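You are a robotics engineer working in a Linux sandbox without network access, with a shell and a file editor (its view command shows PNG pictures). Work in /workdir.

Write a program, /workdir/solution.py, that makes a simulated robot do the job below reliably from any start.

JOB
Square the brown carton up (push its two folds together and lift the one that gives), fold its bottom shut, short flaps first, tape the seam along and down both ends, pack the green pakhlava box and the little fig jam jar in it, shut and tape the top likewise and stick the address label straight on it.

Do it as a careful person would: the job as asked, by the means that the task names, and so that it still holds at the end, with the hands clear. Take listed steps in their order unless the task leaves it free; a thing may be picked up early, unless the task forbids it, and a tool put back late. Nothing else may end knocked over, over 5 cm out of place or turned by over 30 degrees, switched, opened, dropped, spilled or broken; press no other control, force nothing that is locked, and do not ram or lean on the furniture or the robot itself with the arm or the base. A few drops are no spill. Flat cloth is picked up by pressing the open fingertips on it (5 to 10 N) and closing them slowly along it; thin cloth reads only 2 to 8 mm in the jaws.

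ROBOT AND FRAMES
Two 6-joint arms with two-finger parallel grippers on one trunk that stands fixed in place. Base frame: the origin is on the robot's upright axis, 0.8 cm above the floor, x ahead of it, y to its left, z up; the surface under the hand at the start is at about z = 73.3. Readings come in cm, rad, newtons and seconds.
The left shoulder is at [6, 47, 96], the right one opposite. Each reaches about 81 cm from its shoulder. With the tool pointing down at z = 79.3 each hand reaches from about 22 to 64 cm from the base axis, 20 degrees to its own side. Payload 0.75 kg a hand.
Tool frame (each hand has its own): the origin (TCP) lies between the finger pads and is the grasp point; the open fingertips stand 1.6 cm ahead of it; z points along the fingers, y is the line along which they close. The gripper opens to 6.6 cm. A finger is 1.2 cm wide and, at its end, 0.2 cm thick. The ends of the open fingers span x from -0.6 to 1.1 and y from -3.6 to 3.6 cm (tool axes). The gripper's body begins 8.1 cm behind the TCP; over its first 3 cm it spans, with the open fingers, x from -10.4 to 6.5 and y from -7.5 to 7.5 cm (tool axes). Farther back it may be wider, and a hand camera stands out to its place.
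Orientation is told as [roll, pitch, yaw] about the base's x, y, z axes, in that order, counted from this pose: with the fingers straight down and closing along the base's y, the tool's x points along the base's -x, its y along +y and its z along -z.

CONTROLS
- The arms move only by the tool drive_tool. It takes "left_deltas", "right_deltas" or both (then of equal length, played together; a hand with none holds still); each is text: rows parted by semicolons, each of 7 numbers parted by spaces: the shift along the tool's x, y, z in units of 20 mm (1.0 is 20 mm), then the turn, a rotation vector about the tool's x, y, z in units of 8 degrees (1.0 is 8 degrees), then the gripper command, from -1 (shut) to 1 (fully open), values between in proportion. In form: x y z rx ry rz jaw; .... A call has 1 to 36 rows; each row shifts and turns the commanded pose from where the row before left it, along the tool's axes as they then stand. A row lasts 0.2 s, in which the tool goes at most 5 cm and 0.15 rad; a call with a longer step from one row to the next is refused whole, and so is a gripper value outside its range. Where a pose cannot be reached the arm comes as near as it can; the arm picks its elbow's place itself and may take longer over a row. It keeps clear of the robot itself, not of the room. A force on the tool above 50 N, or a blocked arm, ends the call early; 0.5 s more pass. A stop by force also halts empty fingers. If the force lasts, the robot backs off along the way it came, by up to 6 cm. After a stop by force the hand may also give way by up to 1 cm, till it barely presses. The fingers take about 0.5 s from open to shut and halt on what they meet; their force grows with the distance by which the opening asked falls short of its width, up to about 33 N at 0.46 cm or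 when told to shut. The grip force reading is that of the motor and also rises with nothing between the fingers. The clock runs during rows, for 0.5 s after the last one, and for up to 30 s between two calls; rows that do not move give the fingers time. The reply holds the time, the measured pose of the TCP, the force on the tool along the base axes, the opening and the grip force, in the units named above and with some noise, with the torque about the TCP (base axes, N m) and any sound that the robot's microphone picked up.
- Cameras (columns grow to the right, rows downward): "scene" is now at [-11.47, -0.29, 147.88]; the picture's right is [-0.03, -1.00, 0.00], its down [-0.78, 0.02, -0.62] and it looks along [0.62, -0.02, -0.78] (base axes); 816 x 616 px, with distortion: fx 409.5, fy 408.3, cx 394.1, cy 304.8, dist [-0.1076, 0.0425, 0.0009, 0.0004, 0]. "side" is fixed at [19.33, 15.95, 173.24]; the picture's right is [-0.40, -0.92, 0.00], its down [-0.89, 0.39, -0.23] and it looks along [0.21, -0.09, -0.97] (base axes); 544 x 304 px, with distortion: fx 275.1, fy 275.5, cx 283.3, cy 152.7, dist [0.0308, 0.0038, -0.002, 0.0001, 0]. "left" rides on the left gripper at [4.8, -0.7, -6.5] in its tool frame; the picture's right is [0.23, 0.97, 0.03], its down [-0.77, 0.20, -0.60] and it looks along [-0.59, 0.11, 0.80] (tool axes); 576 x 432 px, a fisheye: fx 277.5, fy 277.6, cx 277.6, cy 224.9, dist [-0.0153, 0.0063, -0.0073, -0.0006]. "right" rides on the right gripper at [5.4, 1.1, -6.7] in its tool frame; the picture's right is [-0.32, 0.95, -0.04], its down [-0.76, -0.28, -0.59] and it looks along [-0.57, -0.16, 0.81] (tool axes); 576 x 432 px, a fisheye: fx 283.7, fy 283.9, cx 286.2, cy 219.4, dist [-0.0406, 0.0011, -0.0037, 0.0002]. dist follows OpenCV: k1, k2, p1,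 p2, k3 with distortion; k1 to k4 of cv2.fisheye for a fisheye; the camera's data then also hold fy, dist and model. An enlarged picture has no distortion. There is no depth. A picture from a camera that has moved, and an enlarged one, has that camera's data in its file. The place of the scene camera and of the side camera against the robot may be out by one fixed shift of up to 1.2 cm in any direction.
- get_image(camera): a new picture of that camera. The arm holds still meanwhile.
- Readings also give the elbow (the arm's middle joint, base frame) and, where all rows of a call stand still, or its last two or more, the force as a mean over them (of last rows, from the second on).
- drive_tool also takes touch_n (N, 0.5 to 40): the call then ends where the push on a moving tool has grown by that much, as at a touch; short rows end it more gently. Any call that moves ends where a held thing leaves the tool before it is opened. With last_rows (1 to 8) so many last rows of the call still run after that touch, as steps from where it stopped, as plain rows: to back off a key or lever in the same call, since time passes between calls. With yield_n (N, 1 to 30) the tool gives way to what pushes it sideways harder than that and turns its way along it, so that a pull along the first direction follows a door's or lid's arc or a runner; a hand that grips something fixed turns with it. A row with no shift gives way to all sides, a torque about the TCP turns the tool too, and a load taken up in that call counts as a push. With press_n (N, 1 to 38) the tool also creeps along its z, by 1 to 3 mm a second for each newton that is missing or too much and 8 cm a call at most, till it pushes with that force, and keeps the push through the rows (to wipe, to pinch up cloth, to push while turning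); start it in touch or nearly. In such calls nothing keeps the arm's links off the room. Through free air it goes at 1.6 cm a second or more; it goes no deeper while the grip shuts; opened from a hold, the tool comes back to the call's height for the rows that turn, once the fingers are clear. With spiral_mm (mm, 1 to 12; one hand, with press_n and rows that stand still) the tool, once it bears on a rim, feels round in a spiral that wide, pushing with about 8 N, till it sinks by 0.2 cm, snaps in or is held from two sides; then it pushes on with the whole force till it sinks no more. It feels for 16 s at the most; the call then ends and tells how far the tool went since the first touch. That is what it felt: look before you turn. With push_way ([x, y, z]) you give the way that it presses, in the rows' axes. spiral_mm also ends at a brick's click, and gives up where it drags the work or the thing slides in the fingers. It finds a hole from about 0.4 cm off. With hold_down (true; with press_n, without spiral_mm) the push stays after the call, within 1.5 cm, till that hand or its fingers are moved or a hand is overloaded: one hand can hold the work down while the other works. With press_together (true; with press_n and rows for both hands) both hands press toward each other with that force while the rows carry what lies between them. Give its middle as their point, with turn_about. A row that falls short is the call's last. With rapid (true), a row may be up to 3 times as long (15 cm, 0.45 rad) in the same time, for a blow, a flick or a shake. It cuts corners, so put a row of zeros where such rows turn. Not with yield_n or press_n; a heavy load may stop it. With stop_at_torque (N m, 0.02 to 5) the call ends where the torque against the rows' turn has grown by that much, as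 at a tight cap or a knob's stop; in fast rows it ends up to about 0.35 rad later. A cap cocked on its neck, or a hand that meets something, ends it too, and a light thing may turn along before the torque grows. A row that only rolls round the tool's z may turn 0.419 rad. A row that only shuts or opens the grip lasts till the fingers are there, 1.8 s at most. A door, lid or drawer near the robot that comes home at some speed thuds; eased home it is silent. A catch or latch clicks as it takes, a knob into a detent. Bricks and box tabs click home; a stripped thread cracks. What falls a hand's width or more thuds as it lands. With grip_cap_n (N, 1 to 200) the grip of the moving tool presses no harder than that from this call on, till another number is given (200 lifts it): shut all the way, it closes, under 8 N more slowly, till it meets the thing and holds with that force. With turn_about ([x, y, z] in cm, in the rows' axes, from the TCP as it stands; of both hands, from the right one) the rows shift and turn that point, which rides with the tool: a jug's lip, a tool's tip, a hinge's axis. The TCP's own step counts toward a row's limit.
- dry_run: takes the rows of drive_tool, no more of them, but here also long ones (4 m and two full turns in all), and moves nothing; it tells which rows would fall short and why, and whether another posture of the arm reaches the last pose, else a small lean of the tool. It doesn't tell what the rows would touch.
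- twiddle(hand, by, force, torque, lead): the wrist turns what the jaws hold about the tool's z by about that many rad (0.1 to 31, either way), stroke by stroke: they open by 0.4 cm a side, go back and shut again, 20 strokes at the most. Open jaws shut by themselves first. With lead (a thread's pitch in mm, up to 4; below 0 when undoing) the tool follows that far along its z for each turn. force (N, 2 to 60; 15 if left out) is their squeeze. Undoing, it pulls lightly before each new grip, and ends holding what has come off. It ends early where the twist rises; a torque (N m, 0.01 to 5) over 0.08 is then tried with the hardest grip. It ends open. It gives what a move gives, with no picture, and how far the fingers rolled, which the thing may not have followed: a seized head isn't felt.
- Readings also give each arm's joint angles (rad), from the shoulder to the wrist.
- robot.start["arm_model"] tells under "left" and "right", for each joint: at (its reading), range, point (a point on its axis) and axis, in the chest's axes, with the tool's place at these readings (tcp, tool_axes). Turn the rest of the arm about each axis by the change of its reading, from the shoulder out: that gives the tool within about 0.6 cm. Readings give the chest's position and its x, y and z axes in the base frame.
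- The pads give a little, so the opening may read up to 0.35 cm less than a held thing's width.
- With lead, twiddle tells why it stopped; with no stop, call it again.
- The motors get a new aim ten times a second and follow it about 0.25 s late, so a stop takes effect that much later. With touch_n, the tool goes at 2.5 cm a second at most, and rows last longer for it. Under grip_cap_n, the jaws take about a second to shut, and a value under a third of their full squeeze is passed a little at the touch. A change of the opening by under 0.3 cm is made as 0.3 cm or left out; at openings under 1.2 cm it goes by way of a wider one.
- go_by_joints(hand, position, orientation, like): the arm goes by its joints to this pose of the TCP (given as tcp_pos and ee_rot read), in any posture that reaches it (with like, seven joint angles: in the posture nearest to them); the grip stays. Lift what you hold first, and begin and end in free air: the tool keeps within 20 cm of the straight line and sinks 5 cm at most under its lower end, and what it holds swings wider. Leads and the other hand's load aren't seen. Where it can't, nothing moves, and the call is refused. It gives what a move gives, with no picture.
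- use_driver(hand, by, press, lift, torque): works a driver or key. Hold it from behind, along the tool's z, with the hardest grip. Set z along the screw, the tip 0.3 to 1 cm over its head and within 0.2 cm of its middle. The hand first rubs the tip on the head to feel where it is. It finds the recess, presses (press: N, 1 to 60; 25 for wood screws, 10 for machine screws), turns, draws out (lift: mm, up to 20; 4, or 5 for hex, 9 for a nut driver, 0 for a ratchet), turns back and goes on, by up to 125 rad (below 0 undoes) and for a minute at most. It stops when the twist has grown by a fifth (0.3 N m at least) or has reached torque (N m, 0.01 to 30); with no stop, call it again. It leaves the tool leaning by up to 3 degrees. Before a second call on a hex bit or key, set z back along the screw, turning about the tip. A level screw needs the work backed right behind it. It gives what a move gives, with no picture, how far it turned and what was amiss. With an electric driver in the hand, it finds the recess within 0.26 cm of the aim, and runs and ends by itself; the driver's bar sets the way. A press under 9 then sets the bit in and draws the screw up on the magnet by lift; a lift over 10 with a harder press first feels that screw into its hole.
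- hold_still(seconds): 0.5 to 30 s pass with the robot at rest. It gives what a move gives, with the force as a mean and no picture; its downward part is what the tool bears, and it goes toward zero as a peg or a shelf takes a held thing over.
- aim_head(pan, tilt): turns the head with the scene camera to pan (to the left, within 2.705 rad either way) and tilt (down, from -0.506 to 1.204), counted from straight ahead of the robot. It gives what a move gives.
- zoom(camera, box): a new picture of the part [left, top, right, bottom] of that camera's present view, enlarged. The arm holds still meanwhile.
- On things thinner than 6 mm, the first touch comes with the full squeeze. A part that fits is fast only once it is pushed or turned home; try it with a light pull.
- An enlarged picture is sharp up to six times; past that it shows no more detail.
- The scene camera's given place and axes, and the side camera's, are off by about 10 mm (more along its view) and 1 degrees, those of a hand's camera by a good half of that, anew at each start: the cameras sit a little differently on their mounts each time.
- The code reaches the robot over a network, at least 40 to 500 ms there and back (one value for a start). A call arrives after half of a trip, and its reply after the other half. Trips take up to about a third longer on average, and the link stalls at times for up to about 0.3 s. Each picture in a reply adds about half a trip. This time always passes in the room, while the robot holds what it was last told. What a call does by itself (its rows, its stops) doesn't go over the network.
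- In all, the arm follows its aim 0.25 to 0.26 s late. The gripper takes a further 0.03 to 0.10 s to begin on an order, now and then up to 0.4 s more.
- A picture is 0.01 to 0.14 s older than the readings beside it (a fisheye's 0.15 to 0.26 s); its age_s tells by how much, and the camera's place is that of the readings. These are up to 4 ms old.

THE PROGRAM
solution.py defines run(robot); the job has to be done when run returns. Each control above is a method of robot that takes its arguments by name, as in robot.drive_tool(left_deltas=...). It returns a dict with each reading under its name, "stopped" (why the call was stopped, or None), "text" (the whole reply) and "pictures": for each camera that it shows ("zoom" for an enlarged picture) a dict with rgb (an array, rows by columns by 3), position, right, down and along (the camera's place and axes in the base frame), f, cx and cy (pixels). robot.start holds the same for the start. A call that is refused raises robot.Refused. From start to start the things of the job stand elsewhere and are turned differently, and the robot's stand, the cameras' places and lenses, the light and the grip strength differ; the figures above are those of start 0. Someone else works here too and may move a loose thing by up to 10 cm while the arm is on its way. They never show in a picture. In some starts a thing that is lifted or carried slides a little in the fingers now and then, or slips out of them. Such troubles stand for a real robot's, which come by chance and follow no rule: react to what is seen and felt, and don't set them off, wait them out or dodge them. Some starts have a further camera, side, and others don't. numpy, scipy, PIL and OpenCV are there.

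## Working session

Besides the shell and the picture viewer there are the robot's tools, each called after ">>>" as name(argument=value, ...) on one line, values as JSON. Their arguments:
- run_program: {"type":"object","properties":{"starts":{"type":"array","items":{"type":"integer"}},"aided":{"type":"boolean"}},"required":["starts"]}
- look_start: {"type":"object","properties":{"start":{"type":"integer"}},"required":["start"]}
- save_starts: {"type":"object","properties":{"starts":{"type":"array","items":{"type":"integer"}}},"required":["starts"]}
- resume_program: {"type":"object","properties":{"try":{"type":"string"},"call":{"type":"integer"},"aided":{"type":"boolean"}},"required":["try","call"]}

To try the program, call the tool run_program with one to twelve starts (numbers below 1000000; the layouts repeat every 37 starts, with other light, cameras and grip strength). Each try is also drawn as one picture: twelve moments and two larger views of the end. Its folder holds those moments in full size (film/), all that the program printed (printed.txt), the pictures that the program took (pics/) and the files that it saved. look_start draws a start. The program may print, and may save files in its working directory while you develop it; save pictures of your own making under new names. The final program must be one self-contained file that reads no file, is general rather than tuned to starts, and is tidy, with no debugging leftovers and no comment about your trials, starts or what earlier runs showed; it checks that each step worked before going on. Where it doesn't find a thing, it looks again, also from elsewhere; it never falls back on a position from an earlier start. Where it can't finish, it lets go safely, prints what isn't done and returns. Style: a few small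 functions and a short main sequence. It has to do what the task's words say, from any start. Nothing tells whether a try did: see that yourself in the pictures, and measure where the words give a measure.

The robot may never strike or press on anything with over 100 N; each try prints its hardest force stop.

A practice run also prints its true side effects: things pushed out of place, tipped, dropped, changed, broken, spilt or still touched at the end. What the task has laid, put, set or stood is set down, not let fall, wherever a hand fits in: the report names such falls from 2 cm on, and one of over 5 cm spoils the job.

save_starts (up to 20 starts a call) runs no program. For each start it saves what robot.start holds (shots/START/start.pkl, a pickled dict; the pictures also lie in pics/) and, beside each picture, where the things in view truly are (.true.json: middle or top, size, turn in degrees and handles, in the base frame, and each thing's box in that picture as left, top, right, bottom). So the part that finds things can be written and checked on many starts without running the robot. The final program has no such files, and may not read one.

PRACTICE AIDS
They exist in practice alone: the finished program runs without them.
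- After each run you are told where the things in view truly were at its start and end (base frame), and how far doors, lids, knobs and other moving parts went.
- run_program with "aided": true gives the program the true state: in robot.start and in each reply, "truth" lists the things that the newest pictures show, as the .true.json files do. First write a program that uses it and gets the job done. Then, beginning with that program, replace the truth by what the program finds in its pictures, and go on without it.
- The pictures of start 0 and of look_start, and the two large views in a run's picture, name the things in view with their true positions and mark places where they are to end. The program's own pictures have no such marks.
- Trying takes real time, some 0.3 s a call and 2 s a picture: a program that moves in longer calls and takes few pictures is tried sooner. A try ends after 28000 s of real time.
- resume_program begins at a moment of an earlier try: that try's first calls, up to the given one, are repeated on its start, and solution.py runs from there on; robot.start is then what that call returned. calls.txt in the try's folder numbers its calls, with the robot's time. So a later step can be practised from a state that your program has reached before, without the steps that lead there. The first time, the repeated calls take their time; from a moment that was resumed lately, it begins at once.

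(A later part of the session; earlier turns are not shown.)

View /workdir/m.png

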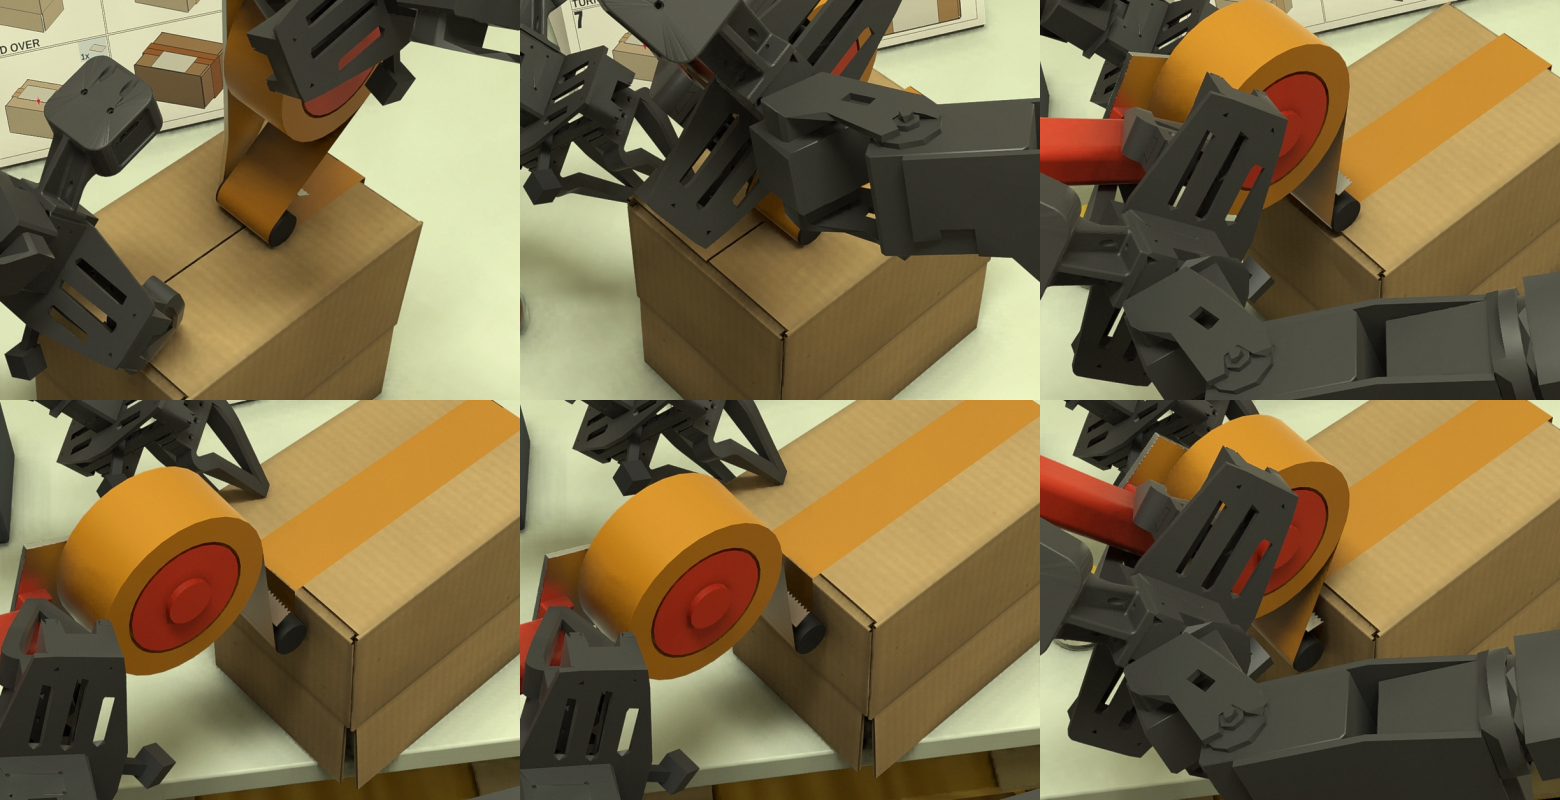

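```bash
cd /workdir && wc -l src/*.py && cat src/e_steps.py
```

```text
  189 src/a_geometry.py
  242 src/b_arms.py
   88 src/c_things.py
  332 src/d_vision.py
  763 src/e_steps.py
  132 src/z_dev.py
 1746 total
# ------------------------------------------------------------------ where the hands go, in the things' own frames
# k is 1 for the left hand or the far side and -1 for the right hand or the near side.

DOWN = np.array([0, 0, -1])
AJAR = 3.5
POISED = 95  # the lean of the end walls at which a push from above just holds them against their spring
SHOWN_POSES = [(20, 11, 106, 120, 5, 20), (18, 7, 112, 95, 45, 10), (25, 5, 107, 40, 0, 70), (31, 8, 93, 20, 0, 25),
               (41, 14, 89, 90, 30, 15), (39, 7, 89, 100, 50, 45), (32, 6, 89, 105, 55, 20), (27, 11, 91, 145, 65, 25)]
GUN_GRIP = aim(-3.2, -1.8, 1, 0, 75, 180)
LABEL_SEAT, LABEL_PINCH = spot(0, 2.4, CARD, -90), spot(-2.2, -4.4, 0, 60)  # the pinch's x points to the far corner
LABEL_LAYING = LABEL_SEAT @ LABEL_PINCH @ shift([4, 2.5, 0.8, 0], 0, [9, 4.5, 1.8, 0.4]) @ spin(Y, [-18, -14, -6, 0]) @ inv(LABEL_PINCH)
SEATS = {BOX: shift(-3.5, 0, 2 * CARD), JAR: shift(7, 0, 2 * CARD)}


def inward(k, x, y, z, dip):
    return aim(x, y, z, 90 - 90 * k, dip)


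def padded_tip(k, x, y, z, dip):
    """The lower fingertip of an open hand, which meets the work with its pad and so does not slip."""
    return aim(x, y, z, 90 - 90 * k, dip, -90 * k) @ shift(y=-k * AJAR / 2)


def above(poses, height):
    """The poses, led by one that much over the first."""
    poses = np.reshape(poses, (-1, 4, 4))
    return np.concatenate([shift(z=height) @ poses[:1], poses])


def pair(frame, poses_of, jaw=None):
    return {hand: Way(frame @ poses_of(k), jaw) for hand, k in SIDES.items()}


def at_fold(k, x, z, dip=None):
    """The left hand meets its fold with the upper corner of its fingertips, the right one with a pad."""
    dip = 66 + 4 * k if dip is None else dip
    return aim(x, 0, z, 0, dip) @ shift(0.5) if k > 0 else padded_tip(k, x, 0, z, dip)


def on_tube(k, angle):
    """A hand on top of the lying carton, whose end walls lean at that angle."""
    return inward(k, SHORT * cos(angle) - 7 * k + 0.3, 0, SHORT * sin(angle) + 1.1, 47)


def at_end_wall(k, yaw, turned, gap=0):
    """Shut fingertips on an end wall; only a nearly level hand touches it with its pads."""
    return aim(-k * (END + gap), 0, 0, 90 - 90 * k - np.clip(yaw + 77, -17, 17), 11, k * (45 - turned))


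def at_short_flap(k, angle):
    return padded_tip(k, k * (6 * sin(angle) - END), -1.5 * k, 6 * cos(angle) - 0.2, 52)


def at_long_flap(k, angle):
    return inward(k, -5.5 - k / 2, k * (SIDE + 0.2 - 5.8 * sin(angle)), 0.6 + 5.8 * cos(angle), 50)


def inside_long_flap(k, angle):
    return inward(k, -4.5, k * (SHORT / 2 - 0.2 - 5.8 * sin(angle)), 5.8 * cos(angle), 54)


def pinching_long_flap(k, angle, back=0):
    return shift(0, k * SHORT / 2) @ spin(X, k * np.asarray(angle)) @ aim(-7.8, k * CARD / 2, 4.8, 0, 22) @ shift(z=-np.asarray(back))


def on_short_flaps(y):
    """The way of the open right hand down to where it has a finger on each short flap."""
    return shift([-0.5, -5.8, -5.8], y, [11.5, 4.8, -1]) @ spin(X, 11) @ aim(0, 0, 0, 180, 67, 90) @ shift(y=-3.6)


ON_SEAM, BESIDE_SEAM = aim(-7, 0, 0.6, 0, 44), aim(-6.5, 5.2, 0.6, -42, 40, -65) @ shift(y=2.5)
# The roller's way, from the rim: x, z, the gun's forward lean, and the push along x and z.
TAPE_START = [(17, 2, -15, 0, 0), (14.8, -4.1, -32, 0, 0), (12.6, -4.1, -32, -4, 0)]
TAPE_UP = [(12.6, -4.1, -32, -7, 0)] * 2 + [(12.6, -1.2, -32, -7, 0)]
TAPE_OVER = [(12.6, -0.2, -32, -6.5, 0), (12.2, 1, -30, -5, -1), (11, 1.1, -28, -4.5, -6),
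             (10.8, 1.6, -27, -4, -1), (10.5, 1.3, -26, -3.5, -8)]  # a hop frees the roller from the flaps' edges
TAPE_ON = [(4, 1.3, -15, -2, -8)]
TAPE_ALONG = [(3, 1.3, -13, -2, -8), (-9.5, 1.3, 24, -2, -8), (-11, 0.3, 30, -2, -5), (-14.2, -0.3, 35, -1, -3),
              (-14, -1.7, 38, 0, 0), (-12.6, -1.7, 40, 4.5, -1)]
TAPE_DOWN = [(-12.6, -2, 40, 6, -1), (-12.6, -3.7, 39, 6, -1)]
TAPE_CUT = [(-12.6, -3.8, 14, 5, 0), (-12.6, -3.8, 6, 6, 0), (-12.6, -3.8, -2, 7, 0), (-22, -2, -15, 0, 0), (-25, 0, -28, 0, 0)]
TAPE_OFF = [(-15.5, -3, 0, 0, 0), (-15.5, 6, -20, 0, 0), (0, 8, -10, 0, 0)]


def gun_at(stations):
    x, z, lean = np.transpose(stations)[:3]
    return shift(x, 0, z) @ spin(X, 90) @ spin(Z, lean - 60) @ inv(ROLLER)


def on_label(x, y, height):
    return shift(*place(LABEL_SEAT)) @ aim(x, y, np.add(height, 0.2), 130, 65)


def item_grip(name, size):
    return aim(0.3, 0, size[Z] - 1.7, 0, 87) if name == BOX else aim(0.5, 0, size[Z] - 1.7, 0, 63)


# ------------------------------------------------------------------ choosing among places


def room(hand, frames, poses, blocks=(), jaw=0):
    """For each frame, the least reach or clearance that the hand has to spare at the poses in it."""
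< truncated lines 171-504 >
...sses both long flaps flat at once."""
    arms = job.arms
    close_in(job, CARTON, lambda _: pair(job.rim, lambda k: above(at_long_flap(k, np.array([15, 90])), 3), 0))
    rim = job.rim
    arms.glide(pair(rim, lambda k: at_long_flap(k, 20)))
    arms.insist(pair(rim, lambda k: at_long_flap(k, np.array([45, 60, 75, 88, 88]))))
    arms.wait(6)
    gap = max(place(arm.at - rim)[Z] for arm in arms.values())
    arms.glide(pair(rim, lambda k: [at_long_flap(k, 55), inward(k, -5.5 - 2.5 * k, 3 * k, 8, 50)]), speed=7)
    job.upper_flaps[LONG_FLAPS] = 52
    arms.move(RIGHT, rim @ inward(-1, END + 3, 0, 12, 50), speed=17)
    if gap > 2.5:
        raise Trouble("the long flaps did not go flat")


def right_gun(job):
    """Tips the tape gun back onto its plate if a mishap has left it on its edge."""
    arms, gun, edge = job.arms, job.things[GUN], find_gun_on_edge(job)
    if edge is not None:
        poses = edge @ spin(X, [0, 0, -24, -48]) @ aim(-7.5, -2.9, 0.8, 0, 75, 180) @ shift(z=[-9, 0, 0, 0])
        job.things[GUN] = gun._replace(frame=edge @ GUN_ON_EDGE)
        job.travel({RIGHT: Way(poses, WIDE_OPEN)})
        arms.move(RIGHT, poses[:2], speed=7)
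        arms.grip(RIGHT, 0)
        arms.move(RIGHT, poses[2:], speed=4)
        arms.grip(RIGHT, 5.5)
        job.things[GUN] = gun._replace(frame=edge @ shift(y=4.4))
        rise(job, 0, RIGHT, back=10)


def take_gun(job):
    arms = job.arms
    if not arms[RIGHT].load.name:
        if job.failures:
            right_gun(job)
        ways = close_in(job, GUN, lambda gun: {RIGHT: Way(gun @ GUN_GRIP @ shift(z=[-9, 0]), 5.5)})
        job.gun_home = job.gun_home or job.things[GUN]
        arms.glide(ways, speed=7)
        if not 1.5 < arms.grip(RIGHT, 0) < 3:
            raise Trouble("the fingers missed the tape gun's handle")
        arms[RIGHT].load = Load(GUN, job.things.pop(GUN), GUN_GRIP, 0.55, GUN_BALLS, ROLLER)
        job.travel({RIGHT: Way(moved(arms[RIGHT].pose, [0, 0, 19, 0, -55, 0]))})  # held flat, it would droop in the fingers


def set_down(job, hand, frame):
    """Puts what the hand holds back on the table."""
    arms, load = job.arms, job.arms[hand].load
    poses = above(shift(z=0.2) @ frame @ (GUN_GRIP if load.name == GUN else load.grip), 10)
    job.travel({hand: Way(poses)})
    arms.move(hand, poses)
    arms[hand].load, job.things[load.name] = NO_LOAD, load.thing._replace(frame=frame)
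    arms.grip(hand, min(arms[hand].opening + 2.8, WIDE_OPEN))
    rise(job, 0, hand, back=10)


def lay_gun(job, frame):
    take_gun(job)
    set_down(job, RIGHT, frame)
    offset = difference(find(job, GUN), frame)
    if norm(offset[:3]) > 3 or norm(offset[3:]) > 18:
        raise Trouble("the tape gun did not come to lie in its place")


def move_gun_aside(job):
    """Lays the tape gun aside if it is in the right hand's way."""
    def spare(aside):
        return clearance(balls, [part._replace(frame=shift(y=-aside) @ gun @ part.frame) for part in GUN_PARTS]).min()

    gun = job.things.get(GUN, job.gun_home).frame
    poses = [*job.carton @ at_fold(-1, [FOLD + 1.5, FOLD - 2], 0), *tumbling(RIGHT, job.work_spot[None])[0]]
    balls = balls_at(np.array(poses), hand_balls(AJAR))
    if spare(0) < 1:
        lay_gun(job, shift(y=-next((aside for aside in range(2, 15) if spare(aside) > 1.8), 15)) @ gun)


def lay_tape(job):
    """Up the right end wall, along the seam and down the left end wall, where the blade cuts it."""
    def roll(stations, speed=4):
        push = np.array(stations)[:, 3:] @ seam[:3, [X, Z]].T
        arms.glide({RIGHT: Way(seam @ gun_at(stations) @ arm.load.grip, push=push),
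                    LEFT: Way([arms[LEFT].pose] * len(push), push=18 * DOWN - push * (0.5, 0.5, 0))}, speed)
        snaps.append("snap" in arms.report)
        return place(inv(seam) @ arm.at @ arm.nose)[[X, Z]] - stations[-1][:2]  # how far off the carton keeps the roller

    def to_seam(_):
        return {RIGHT: Way(job.rim @ gun_at(TAPE_START + TAPE_OVER + TAPE_ALONG) @ arm.load.grip),
                LEFT: Way(job.rim @ above(ON_SEAM, 7), WIDE_OPEN)}

    arms, arm, snaps = job.arms, job.arms[RIGHT], []
    close_in(job, CARTON, to_seam)
    for slide, droop in ((0, 50), (2.5, 20)):
        find_gun_in_hand(job, slide, droop)
        job.travel(to_seam(job.carton))
    arms.move(LEFT, job.rim @ above(ON_SEAM, 6), push=np.outer([0, 18], DOWN), speed=6)
    seam = job.rim @ shift(y=(0, 0, 0.8, -0.8, 0)[job.failures])
    seam = seam @ shift(0.7 * roll(TAPE_START, 3)[0])
    roll(TAPE_UP, 3)
    roll(TAPE_OVER, 1.2)
    seam = seam @ shift(z=roll(TAPE_ON)[1])
    arms.move(LEFT, job.rim @ [shift(-3, 0, 5) @ ON_SEAM, shift(-2, 1.5, 5.5) @ BESIDE_SEAM, BESIDE_SEAM], 5, np.outer([0, 0, 18], DOWN))
    job.upper_flaps[:] = 90
    roll(TAPE_ALONG)
    roll(np.add(TAPE_DOWN, (0, 0, 0, job.failures, 0)), 1.5)
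    in_one_piece = not any(snaps[2:])
    for station in TAPE_CUT:
        roll([station])
        if snaps[-1]:
            break
    roll(TAPE_OFF, 6)
    arms.move(LEFT, job.rim @ shift([-2, -5], [1.5, 3], 5.5) @ BESIDE_SEAM)
    return in_one_piece


def tape_seam(job):
    if not job.arms[RIGHT].load.name:
        fetch_back(job)
    take_gun(job)
    in_one_piece = lay_tape(job)
    attempt(job, lay_gun, (job.gun_home if job.stance == TOP_UP else job.arms[RIGHT].load.thing).frame)
    check_tape(job)
    if not in_one_piece:
        raise Trouble("the tape tore on the way")


def spread_long_flaps(job):
    """Bends the long top flaps outward to make way for the hand."""
    arms = job.arms
    arms.glide(close_in(job, CARTON, lambda _: pair(job.rim, lambda k: above(inside_long_flap(k, 20), 6), 0)))
    arms.insist(pair(job.rim, lambda k: inside_long_flap(k, np.array([-10, -20, -30, -38]))))
    arms.wait(4)
    arms.glide(pair(job.rim, lambda k: above(inside_long_flap(k, 0), 6)[::-1]))
    job.upper_flaps[LONG_FLAPS] = -17
    if not is_spread(job):
        raise Trouble("the long flaps did not stay spread")


def slide_to(job, goal):
    """Pushes the carton along its length with the open fingers of one hand, which also turn it as wanted."""
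    distance = place(inv(find(job, CARTON)) @ goal)[X]
    if abs(distance) > 1.5:
        hand, other = HANDS if distance > 0 else HANDS[::-1]
        k = SIDES[hand]
        poses = inward(k, -k * (END + np.array([3.4, 1.9, 0.4, 3.4])), 0, [15, 8.7, 8.7, 15], 49)
        job.park(other)
        close_in(job, CARTON, lambda carton: {hand: Way(carton @ poses, WIDE_OPEN)})
        end = goal @ shift(y=place(inv(goal) @ job.carton)[Y])
        job.arms.move(hand, np.array([job.carton, job.carton, end, end]) @ poses, speed=6)
        job.carton = end
        if abs(place(inv(find(job, CARTON)) @ end)[X]) > 3:
            raise Trouble("the carton did not slide to its place")


def take_item(job, name):
    """One finger goes down beside the thing and feels up to it; then the hand rights itself and the other passes it."""
    def to_item(frame):
        width, grip = job.things[name].size[Y], item_grip(name, job.things[name].size)
        turn, side = grid((0, 180) if name == BOX else np.arange(0, 360, 15), (-1, 1))
        finger = shift(y=side * WIDE_OPEN / 2)[:, None]
        gaps, tilts = np.array([1.2, 1.2, 0, 0, (WIDE_OPEN - width) / 2]), np.array([22, 22, 22, 0, 0])
        pivots = shift(0, side[:, None] * (width / 2 + gaps), place(grip)[Z] + np.array([3.7, 0, 0, 0, 0]))
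        poses = frame @ spin(Z, turn)[:, None] @ pivots @ spin(X, -side[:, None] * tilts) @ shift(z=-place(grip)[Z]) @ inv(finger) @ grip
        others = [PLATFORM, *BODY, *job.blocks(CARTON, *set(job.things) - {name})]
        twist = abs(postures(LEFT, poses[:, -1])[0][0][:, [3, 5]]).sum(1)
        best = roomiest(*(room(LEFT, poses[:, i], shift(), others, WIDE_OPEN) for i in range(5)), 4 - twist / 40)
        return {LEFT: Way(poses[best], WIDE_OPEN)}

    arms = job.arms
    arms.glide(close_in(job, name, to_item), speed=5)
    size = job.things[name].size
    if abs(arms.grip(LEFT, 0, 6 if name == BOX else 20) - size[Y]) > 0.9:
        raise Trouble(f"the fingers missed the {name}")
    balls = np.array([(x * (size[X] - size[Y]) / 2, 0, size[Z] / 2, 3.3) for x in (-1, 0, 1)])
    arms[LEFT].load = Load(name, job.things.pop(name), item_grip(name, size), 0.15, balls)
    rise(job, 9, LEFT)


def move_jar_aside(job):
    """Sets the jar down farther to the left if it crowds the place for the carton."""
    arm = job.arms[LEFT]
    if clearance(footprint(job.pack_spot, END, SIDE), job.blocks(JAR)) < 2:
        take_item(job, JAR)
    if arm.load.name:
        x, y, yaw = grid(np.arange(32, 50, 2), np.arange(18, 42, 2), np.arange(-75, 1, 15))
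        spots, others = spot(x, y, job.table, yaw), [PLATFORM, *BODY, *job.blocks(BOX, LABEL)]
        set_down(job, LEFT, spots[roomiest(room(LEFT, spots, [arm.load.grip], others, WIDE_OPEN), clearance(footprint(spots, 4, 4), others),
                                           from_edge(job, spots) - 4, 4 - abs(y - 27) / 6 - abs(yaw + 30) / 30)])
        find(job, JAR)
    choose_spots(job)


def put_in(job, name):
    arms, thing = job.arms, job.arms[LEFT].load.thing
    lead = np.array([1, 1, 0.8, 0, 0]) * (2 if name == BOX else -1.5)
    poses = shift(lead, 0, [21, 14, 8, 4.5, 0]) @ SEATS[name] @ spin(Y, [-16, -11, -5, 0, 0]) @ item_grip(name, thing.size)
    ways = close_in(job, CARTON, lambda carton: {LEFT: Way(carton @ poses)})
    arms.glide(ways, speed=6)
    arms[LEFT].load, job.things[name] = NO_LOAD, thing
    arms.grip(LEFT, WIDE_OPEN)
    arms.move(LEFT, ways[LEFT].poses[::-1])


def pack(job, name):
    if not job.arms[LEFT].load.name and not (job.failures and is_packed(job, name)):
        take_item(job, name)
    if job.arms[LEFT].load.name:
        put_in(job, name)
    if not is_packed(job, name):
        raise Trouble(f"the {name} does not show in the carton")
    del job.things[name]


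def take_label(job):
    """Pinches the label where it overhangs its feeder and draws it off."""
    def to_label(label):
        grips = LABEL_PINCH @ aim(0, 0, 0, np.arange(-30, -9, 5), 22, -90)
        best = roomiest(room(LEFT, label @ grips, shift(z=[0, -4]), [PLATFORM, *BODY, *job.blocks(CARTON)], 3),
                        room(LEFT, label @ drawn[1] @ grips, shift(), BODY),
                        room(LEFT, job.rim @ LABEL_LAYING[1] @ grips, shift(), job.blocks(CARTON)),
                        room(LEFT, job.rim @ LABEL_SEAT @ grips, shift()))
        back = shift(*-4 * grips[best, :2, Z])
        return {LEFT: Way(label @ shift(y=0.3 * job.failures) @ above([back, shift()], 5) @ grips[best], 3)}

    arms, drawn = job.arms, shift(0, [-2.5, -5, -2], [0.8, 5, 15])
    ways = close_in(job, LABEL, to_label)
    label = job.things[LABEL]
    grip = inv(label.frame) @ ways[LEFT].poses[-1]
    arms.glide(ways, speed=6)
    arms.grip(LEFT, 0)
    arms.move(LEFT, label.frame @ drawn @ grip, speed=5)
    if not feeder_is_bare(job):
        raise Trouble("the fingers missed the label")
    arms[LEFT].load = Load(LABEL, label, grip, 0, np.array([(0, 0, -1, 4), (0, 2, -3, 4)]))


def lay_label(job):
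    """The label's end hangs down, so it is laid on backward, trailing. The right hand tacks it before the left one lets go."""
    arms, laying = job.arms, LABEL_LAYING @ job.arms[LEFT].load.grip
    close_in(job, CARTON, lambda _: {LEFT: Way(job.rim @ laying), RIGHT: Way(job.rim @ on_label(16, 0, 8), 3)})
    arms.move(LEFT, job.rim @ laying, speed=3)
    arms.move(RIGHT, job.rim @ on_label(2.5, 0.5, [4.5, 0]), push=np.outer([0, 6], DOWN))
    arms.move(LEFT, job.rim @ shift(z=0.5) @ laying[-1] @ shift(z=[0, 0, 0, 0, -7]), 1.3, speed=3)
    arms[LEFT].load = NO_LOAD


def press_label(job):
    """Dabs the label down all over, as wiping would drag the carton along."""
    xs, ys, heights = grid((3.2, 0, -3.2), (1.6, -1.6), (2, 0, 0, 2))
    rise(job, 5, back=3)
    job.park(LEFT)
    job.arms.glide(close_in(job, CARTON, lambda _: {RIGHT: Way(job.rim @ on_label(xs, ys, heights), 3, np.outer(heights == 0, 5 * DOWN))}), 5)
    check_label(job, LABEL_SEAT)


# ------------------------------------------------------------------ the job


def back_off(job):
    """After a mishap: takes note of what has slipped out, and frees the hands from the work."""
    for hand, arm in job.arms.items():
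        if arm.load.mass and arm.opening < 1:
            job.things[arm.load.name], arm.load = arm.load.thing, NO_LOAD
        if not arm.load.name and arm.opening > arm.jaw + 0.15:
            with suppress(Trouble):
                job.arms.grip(hand, min(arm.opening + 2, WIDE_OPEN))
    for hand in HANDS:
        with suppress(Trouble):
            rise(job, 5, hand, back=5)


def attempt(job, step, *arguments):
    """Does the step, and again where it goes wrong."""
    troubles = []
    for job.failures in range(5):
        try:
            return step(job, *arguments)
        except (Trouble, job.robot.Refused) as trouble:
            troubles.append(trouble)
            back_off(job)
    raise Trouble(troubles[0])


def give_up(job):
    """Puts back what the hands hold and takes them clear."""
    for hand, arm in job.arms.items():
        with suppress(Trouble, job.robot.Refused):
            if arm.load.name:
                set_down(job, hand, arm.load.thing.frame)
            job.park(hand)


def shutting(end):
    return [(f"fold the {end}'s short flaps", fold_short_flaps),
            (f"crease the {end}'s far flap", crease_long_flap, 1),
            (f"crease the {end}'s near flap", crease_long_flap, -1),
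            (f"press the {end} shut", shut_long_flaps),
            (f"tape the {end}", tape_seam)]


STEPS = [("match the camera to the arms", get_ready),
         ("find the things", survey),
         ("make room for the left hand", move_jar_aside),
         ("make room for the right hand", move_gun_aside),
         ("square the carton up", square_up),
         ("stand it bottom up", turn_to, BOTTOM_UP),
         *shutting("bottom"),
         ("lay it on its side", turn_to, TOP_NEAR),
         ("stand it upright", turn_to, TOP_UP),
         ("slide it toward the goods", lambda job: slide_to(job, job.pack_spot)),
         ("open it wide", spread_long_flaps),
         (f"pack the {BOX}", pack, BOX),
         (f"pack the {JAR}", pack, JAR),
         ("slide it back", lambda job: slide_to(job, job.work_spot)),
         *shutting("top"),
         ("take the label", take_label),
         ("lay it on the carton", lay_label),
         ("press it down", press_label)]


def run(robot):
    job = Job(robot)
    for done, (_, *step) in enumerate(STEPS):
        try:
            attempt(job, *step)
        except Trouble as trouble:
            give_up(job)
            print(f"Stopped: {trouble}. Not done: {'; '.join(name for name, *_ in STEPS[done:])}.")
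            return
    print("The carton is packed, taped at both ends and labelled.")
```

```bash
cd /workdir && sed -n 88,260p src/e_steps.py
```

```text
def on_label(x, y, height):
    return shift(*place(LABEL_SEAT)) @ aim(x, y, np.add(height, 0.2), 130, 65)


def item_grip(name, size):
    return aim(0.3, 0, size[Z] - 1.7, 0, 87) if name == BOX else aim(0.5, 0, size[Z] - 1.7, 0, 63)


# ------------------------------------------------------------------ choosing among places


def room(hand, frames, poses, blocks=(), jaw=0):
    """For each frame, the least reach or clearance that the hand has to spare at the poses in it."""
    poses = frames[:, None] @ poses
    reach = postures(hand, poses)[1].max(0)
    return (np.minimum(reach, clearance(balls_at(poses, hand_balls(jaw)), blocks)) if blocks else reach).min(1)


def roomiest(*rooms):
    return np.exp(-np.array(rooms)).sum(0).argmin()


def tumbling(hand, frames):
    """For each of the carton's frames, the hand's lowest poses in turning it over."""
    return frames[:, None] @ shift(z=SIDE - 0.5) @ at_end_wall(SIDES[hand], yaw_of(frames)[:, None], *grid((0, 90), (0, 2.5)))


def tumbling_room(hand, frames, blocks):
    return room(hand, shift()[None], tumbling(hand, frames), [PLATFORM, *blocks])


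def footprint(frames, half_length, half_width):
    x, y = grid(np.linspace(-1, 1, 7), np.linspace(-1, 1, 5))
    return balls_at(frames, np.column_stack([x * half_length, y * half_width, 3 + 0 * x, 0 * x]))


def from_edge(job, frames):
    return place(inv(job.edge) @ frames)[:, X]


def opening_rooms(job, flats, drifts):
    """The hands' room to open flat cartons that slide so far to the right meanwhile, and to get at them afterward."""
    tubes, blocks = flats @ shift(drifts - SHORT / 2), job.blocks(*job.things)
    return [*(tumbling_room(hand, tubes, blocks) for hand in HANDS), 7 - drifts / 4,
            room(LEFT, tubes, [*at_fold(1, -END, [1, 3.5], np.array([70, 36])), on_tube(1, POISED)], blocks)]


def choose_spots(job):
    """Finds where the carton can stand so that both hands manage every step, and where to pack it."""
    x, y, yaw, nearer = grid(np.arange(34, 47, 1.5), np.arange(-24, -3, 2), np.arange(-68, -49, 3), np.arange(0, 15, 2))
    spots, items = spot(x, y, job.table, yaw), job.blocks(BOX, JAR, LABEL)
    packs = spots @ shift(-nearer)
    rooms = [from_edge(job, spots) - 7, from_edge(job, packs) - 3]
    for stance in (BOTTOM_UP, TOP_UP):
        rims = spots @ shift(z=MIDDLE_HEIGHT[stance] + WALL / 2)
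        rooms += [room(LEFT, rims, [BESIDE_SEAM, shift(z=4) @ at_long_flap(1, 10), at_short_flap(1, 110)]),
                  room(RIGHT, rims, [shift(z=1) @ at_short_flap(-1, -20), at_long_flap(-1, 20)]) + 1,
                  room(RIGHT, rims, gun_at(TAPE_ALONG[3:]) @ GUN_GRIP) - 3, room(RIGHT, rims, gun_at(TAPE_DOWN) @ GUN_GRIP, [PLATFORM])]
    rooms += [tumbling_room(LEFT, spots, items), tumbling_room(RIGHT, spots, []),
              tumbling_room(RIGHT, spots, job.blocks(GUN)) + 3, clearance(footprint(spots, END, SIDE), job.blocks(GUN)),
              clearance(footprint(packs, END, SIDE), [PLATFORM, *items]), 7 - nearer / 3,
              room(LEFT, packs, [SEATS[name] @ item_grip(name, job.things[name].size) for name in (BOX, JAR)])]
    best = roomiest(*rooms)
    job.work_spot, job.pack_spot = spots[best], packs[best]


# ------------------------------------------------------------------ the steps


def rise(job, height, *hands, back=0):
    job.arms.glide({hand: Way(shift(z=height) @ job.arms[hand].at @ shift(z=-back)) for hand in hands or HANDS}, speed=10)


def close_in(job, name, ways_for):
    """Takes the hands to the start of their ways at a thing, following it if it has been moved meanwhile."""
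    frame = find(job, name)
    for _ in range(4):
        ways = ways_for(frame)
        job.travel(ways)
        before, reached, frame = frame, [arm.joints for arm in job.arms.values()], find(job, name)
        change = difference(frame, before)
        if norm(change[:3]) < 1.2 and norm(change[3:]) < 6:
            if not np.allclose(reached, [arm.joints for arm in job.arms.values()]):
                job.travel(ways)
            return {hand: way._replace(poses=frame @ inv(before) @ way.poses) for hand, way in ways.items()}
    raise Trouble(f"the {name} does not stay in its place")


def calibrate(job):
    """Finds from pictures of the fingertips how the camera truly sits and what the joints' readings are out by."""
    def unpack(errors):
        camera, *zeros = np.split(errors * np.array([1.5] * 6 + [1, 0.15, 0.15, 2.5, 2.5, 2.5] * 2), 3)
        return moved(np.eye(4), camera), dict(zip(HANDS, zeros))

    def misses(errors):
        mount, zeros = unpack(errors)
        pixels = np.ravel([project(picture._replace(frame=picture.frame @ mount), place(links(hand, joints + zeros[hand])[2] @ shift(*tip))) - pixel
                           for picture, hand, joints, tip, pixel in sightings])
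        return np.concatenate([pixels / (16 + pixels ** 2) ** 0.25, errors])

    sightings = []
    for x, y, z, bearing, dip, roll in SHOWN_POSES:
        job.travel(pair(shift(0, 4 * (job.failures % 3) - 10), lambda k: aim(x, k * y, z, -k * bearing, dip, k * roll), WIDE_OPEN))
        for hand, arm in job.arms.items():
            picture = look(job, place(arm.at), 14)
            sightings += [(picture, hand, arm.measured, *seen) for seen in see_fingertips(picture, arm, 170)]
    fit = least_squares(misses, np.zeros(18))
    if (abs(fit.fun[:-18]) < 2).sum() < 32:
        raise Trouble("the fingertips were not seen well enough")
    job.mount, zeros = unpack(fit.x)
    for hand, arm in job.arms.items():
        arm.zeros = zeros[hand]


def get_ready(job):
    job.arms.call("aim_head", pan=-0.1, tilt=0.9)
    job.lens = job.robot.get_image(camera="scene")["pictures"]["scene"]
    job.limits = [Block(shift(), (300, 300, job.table + 10)), Block(shift(90), (62, 300, 115))]
    job.park()
    calibrate(job)


def touch_down(job, hand, pose, height):
    """Lowers a hand from that height over the pose until the table bears it."""
    arm, forces = job.arms[hand], []
    for height in np.arange(height, -4, -0.3):
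        job.arms.move(hand, shift(z=height) @ pose, speed=4)
        forces.append(arm.force[Z])
        if forces[-1] > forces[0] + 7:
            return
    raise Trouble("the table is not to be felt")


def feel_table(job):
    beside = job.carton @ at_fold(1, -FOLD - 2, 0.45)
    job.travel({LEFT: Way(above(beside, 8), 0)})
    touch_down(job, LEFT, beside, 2)
    job.table += place(job.arms[LEFT].at - beside)[Z]
    rise(job, 8, LEFT)


def survey(job):
    """Finds the table and the things on it, and plans where to work."""
    job.park()
    find_table(job)
    job.carton = spot(45, -10, job.table, -80)
    for name, y, yaw in ((BOX, 25, 0), (JAR, 25, 0), (LABEL, 25, -90), (GUN, -45, 0)):  # where to begin looking
        job.things[name] = Block(spot(45, y, job.table, yaw), np.array(SIZES[name]))
        find(job, name, 0.12)
    behind = shift(*place(find(job, CARTON))) @ shift(23, 12)
    job.limits = [Block(behind @ spin(Y, 35) @ shift(15), (30, 56, 34))]  # the leaflet leans there
    feel_table(job)
    job.park()
    for name in (CARTON, *SIZES):
        find(job, name, 0.08)
    choose_spots(job)


def draw_nearer(job):
    """Pulls the flat carton by its far edge while the hands lack room to open it. A pull off the middle also turns it."""
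    x, pull, drifts = grid(np.arange(-12, 13, 4), np.arange(0, 10, 1.5), np.arange(0, 13, 2))
    hook, blocks = aim(0, WALL / 2 + FLAP + np.array([2.5, 2.5, 0.8, 2.5]), [8, 0.4, 0.4, 8], 90, 51), job.blocks(*job.things)
    for _ in range(3):
        flats = job.flat @ spot(0, -pull, 0, -x * pull / 2)
        rooms = opening_rooms(job, flats, drifts) + [room(hand, flats, [at_fold(k, -k * (FOLD + 1), 1)], blocks) for hand, k in SIDES.items()]
        best = roomiest(*rooms, room(RIGHT, job.flat @ shift(x), hook), from_edge(job, flats) - 7, 4 - pull / 4,
                        clearance(footprint(flats, FOLD, WALL / 2 + FLAP), blocks) - 1)
        if job.angle > 20 or not pull[best] or np.min(rooms, 0)[pull == 0].max() > -1.5:
            break
        poses = shift(x[best]) @ hook
        close_in(job, CARTON, lambda _: {RIGHT: Way(job.flat @ poses, 5)})
```

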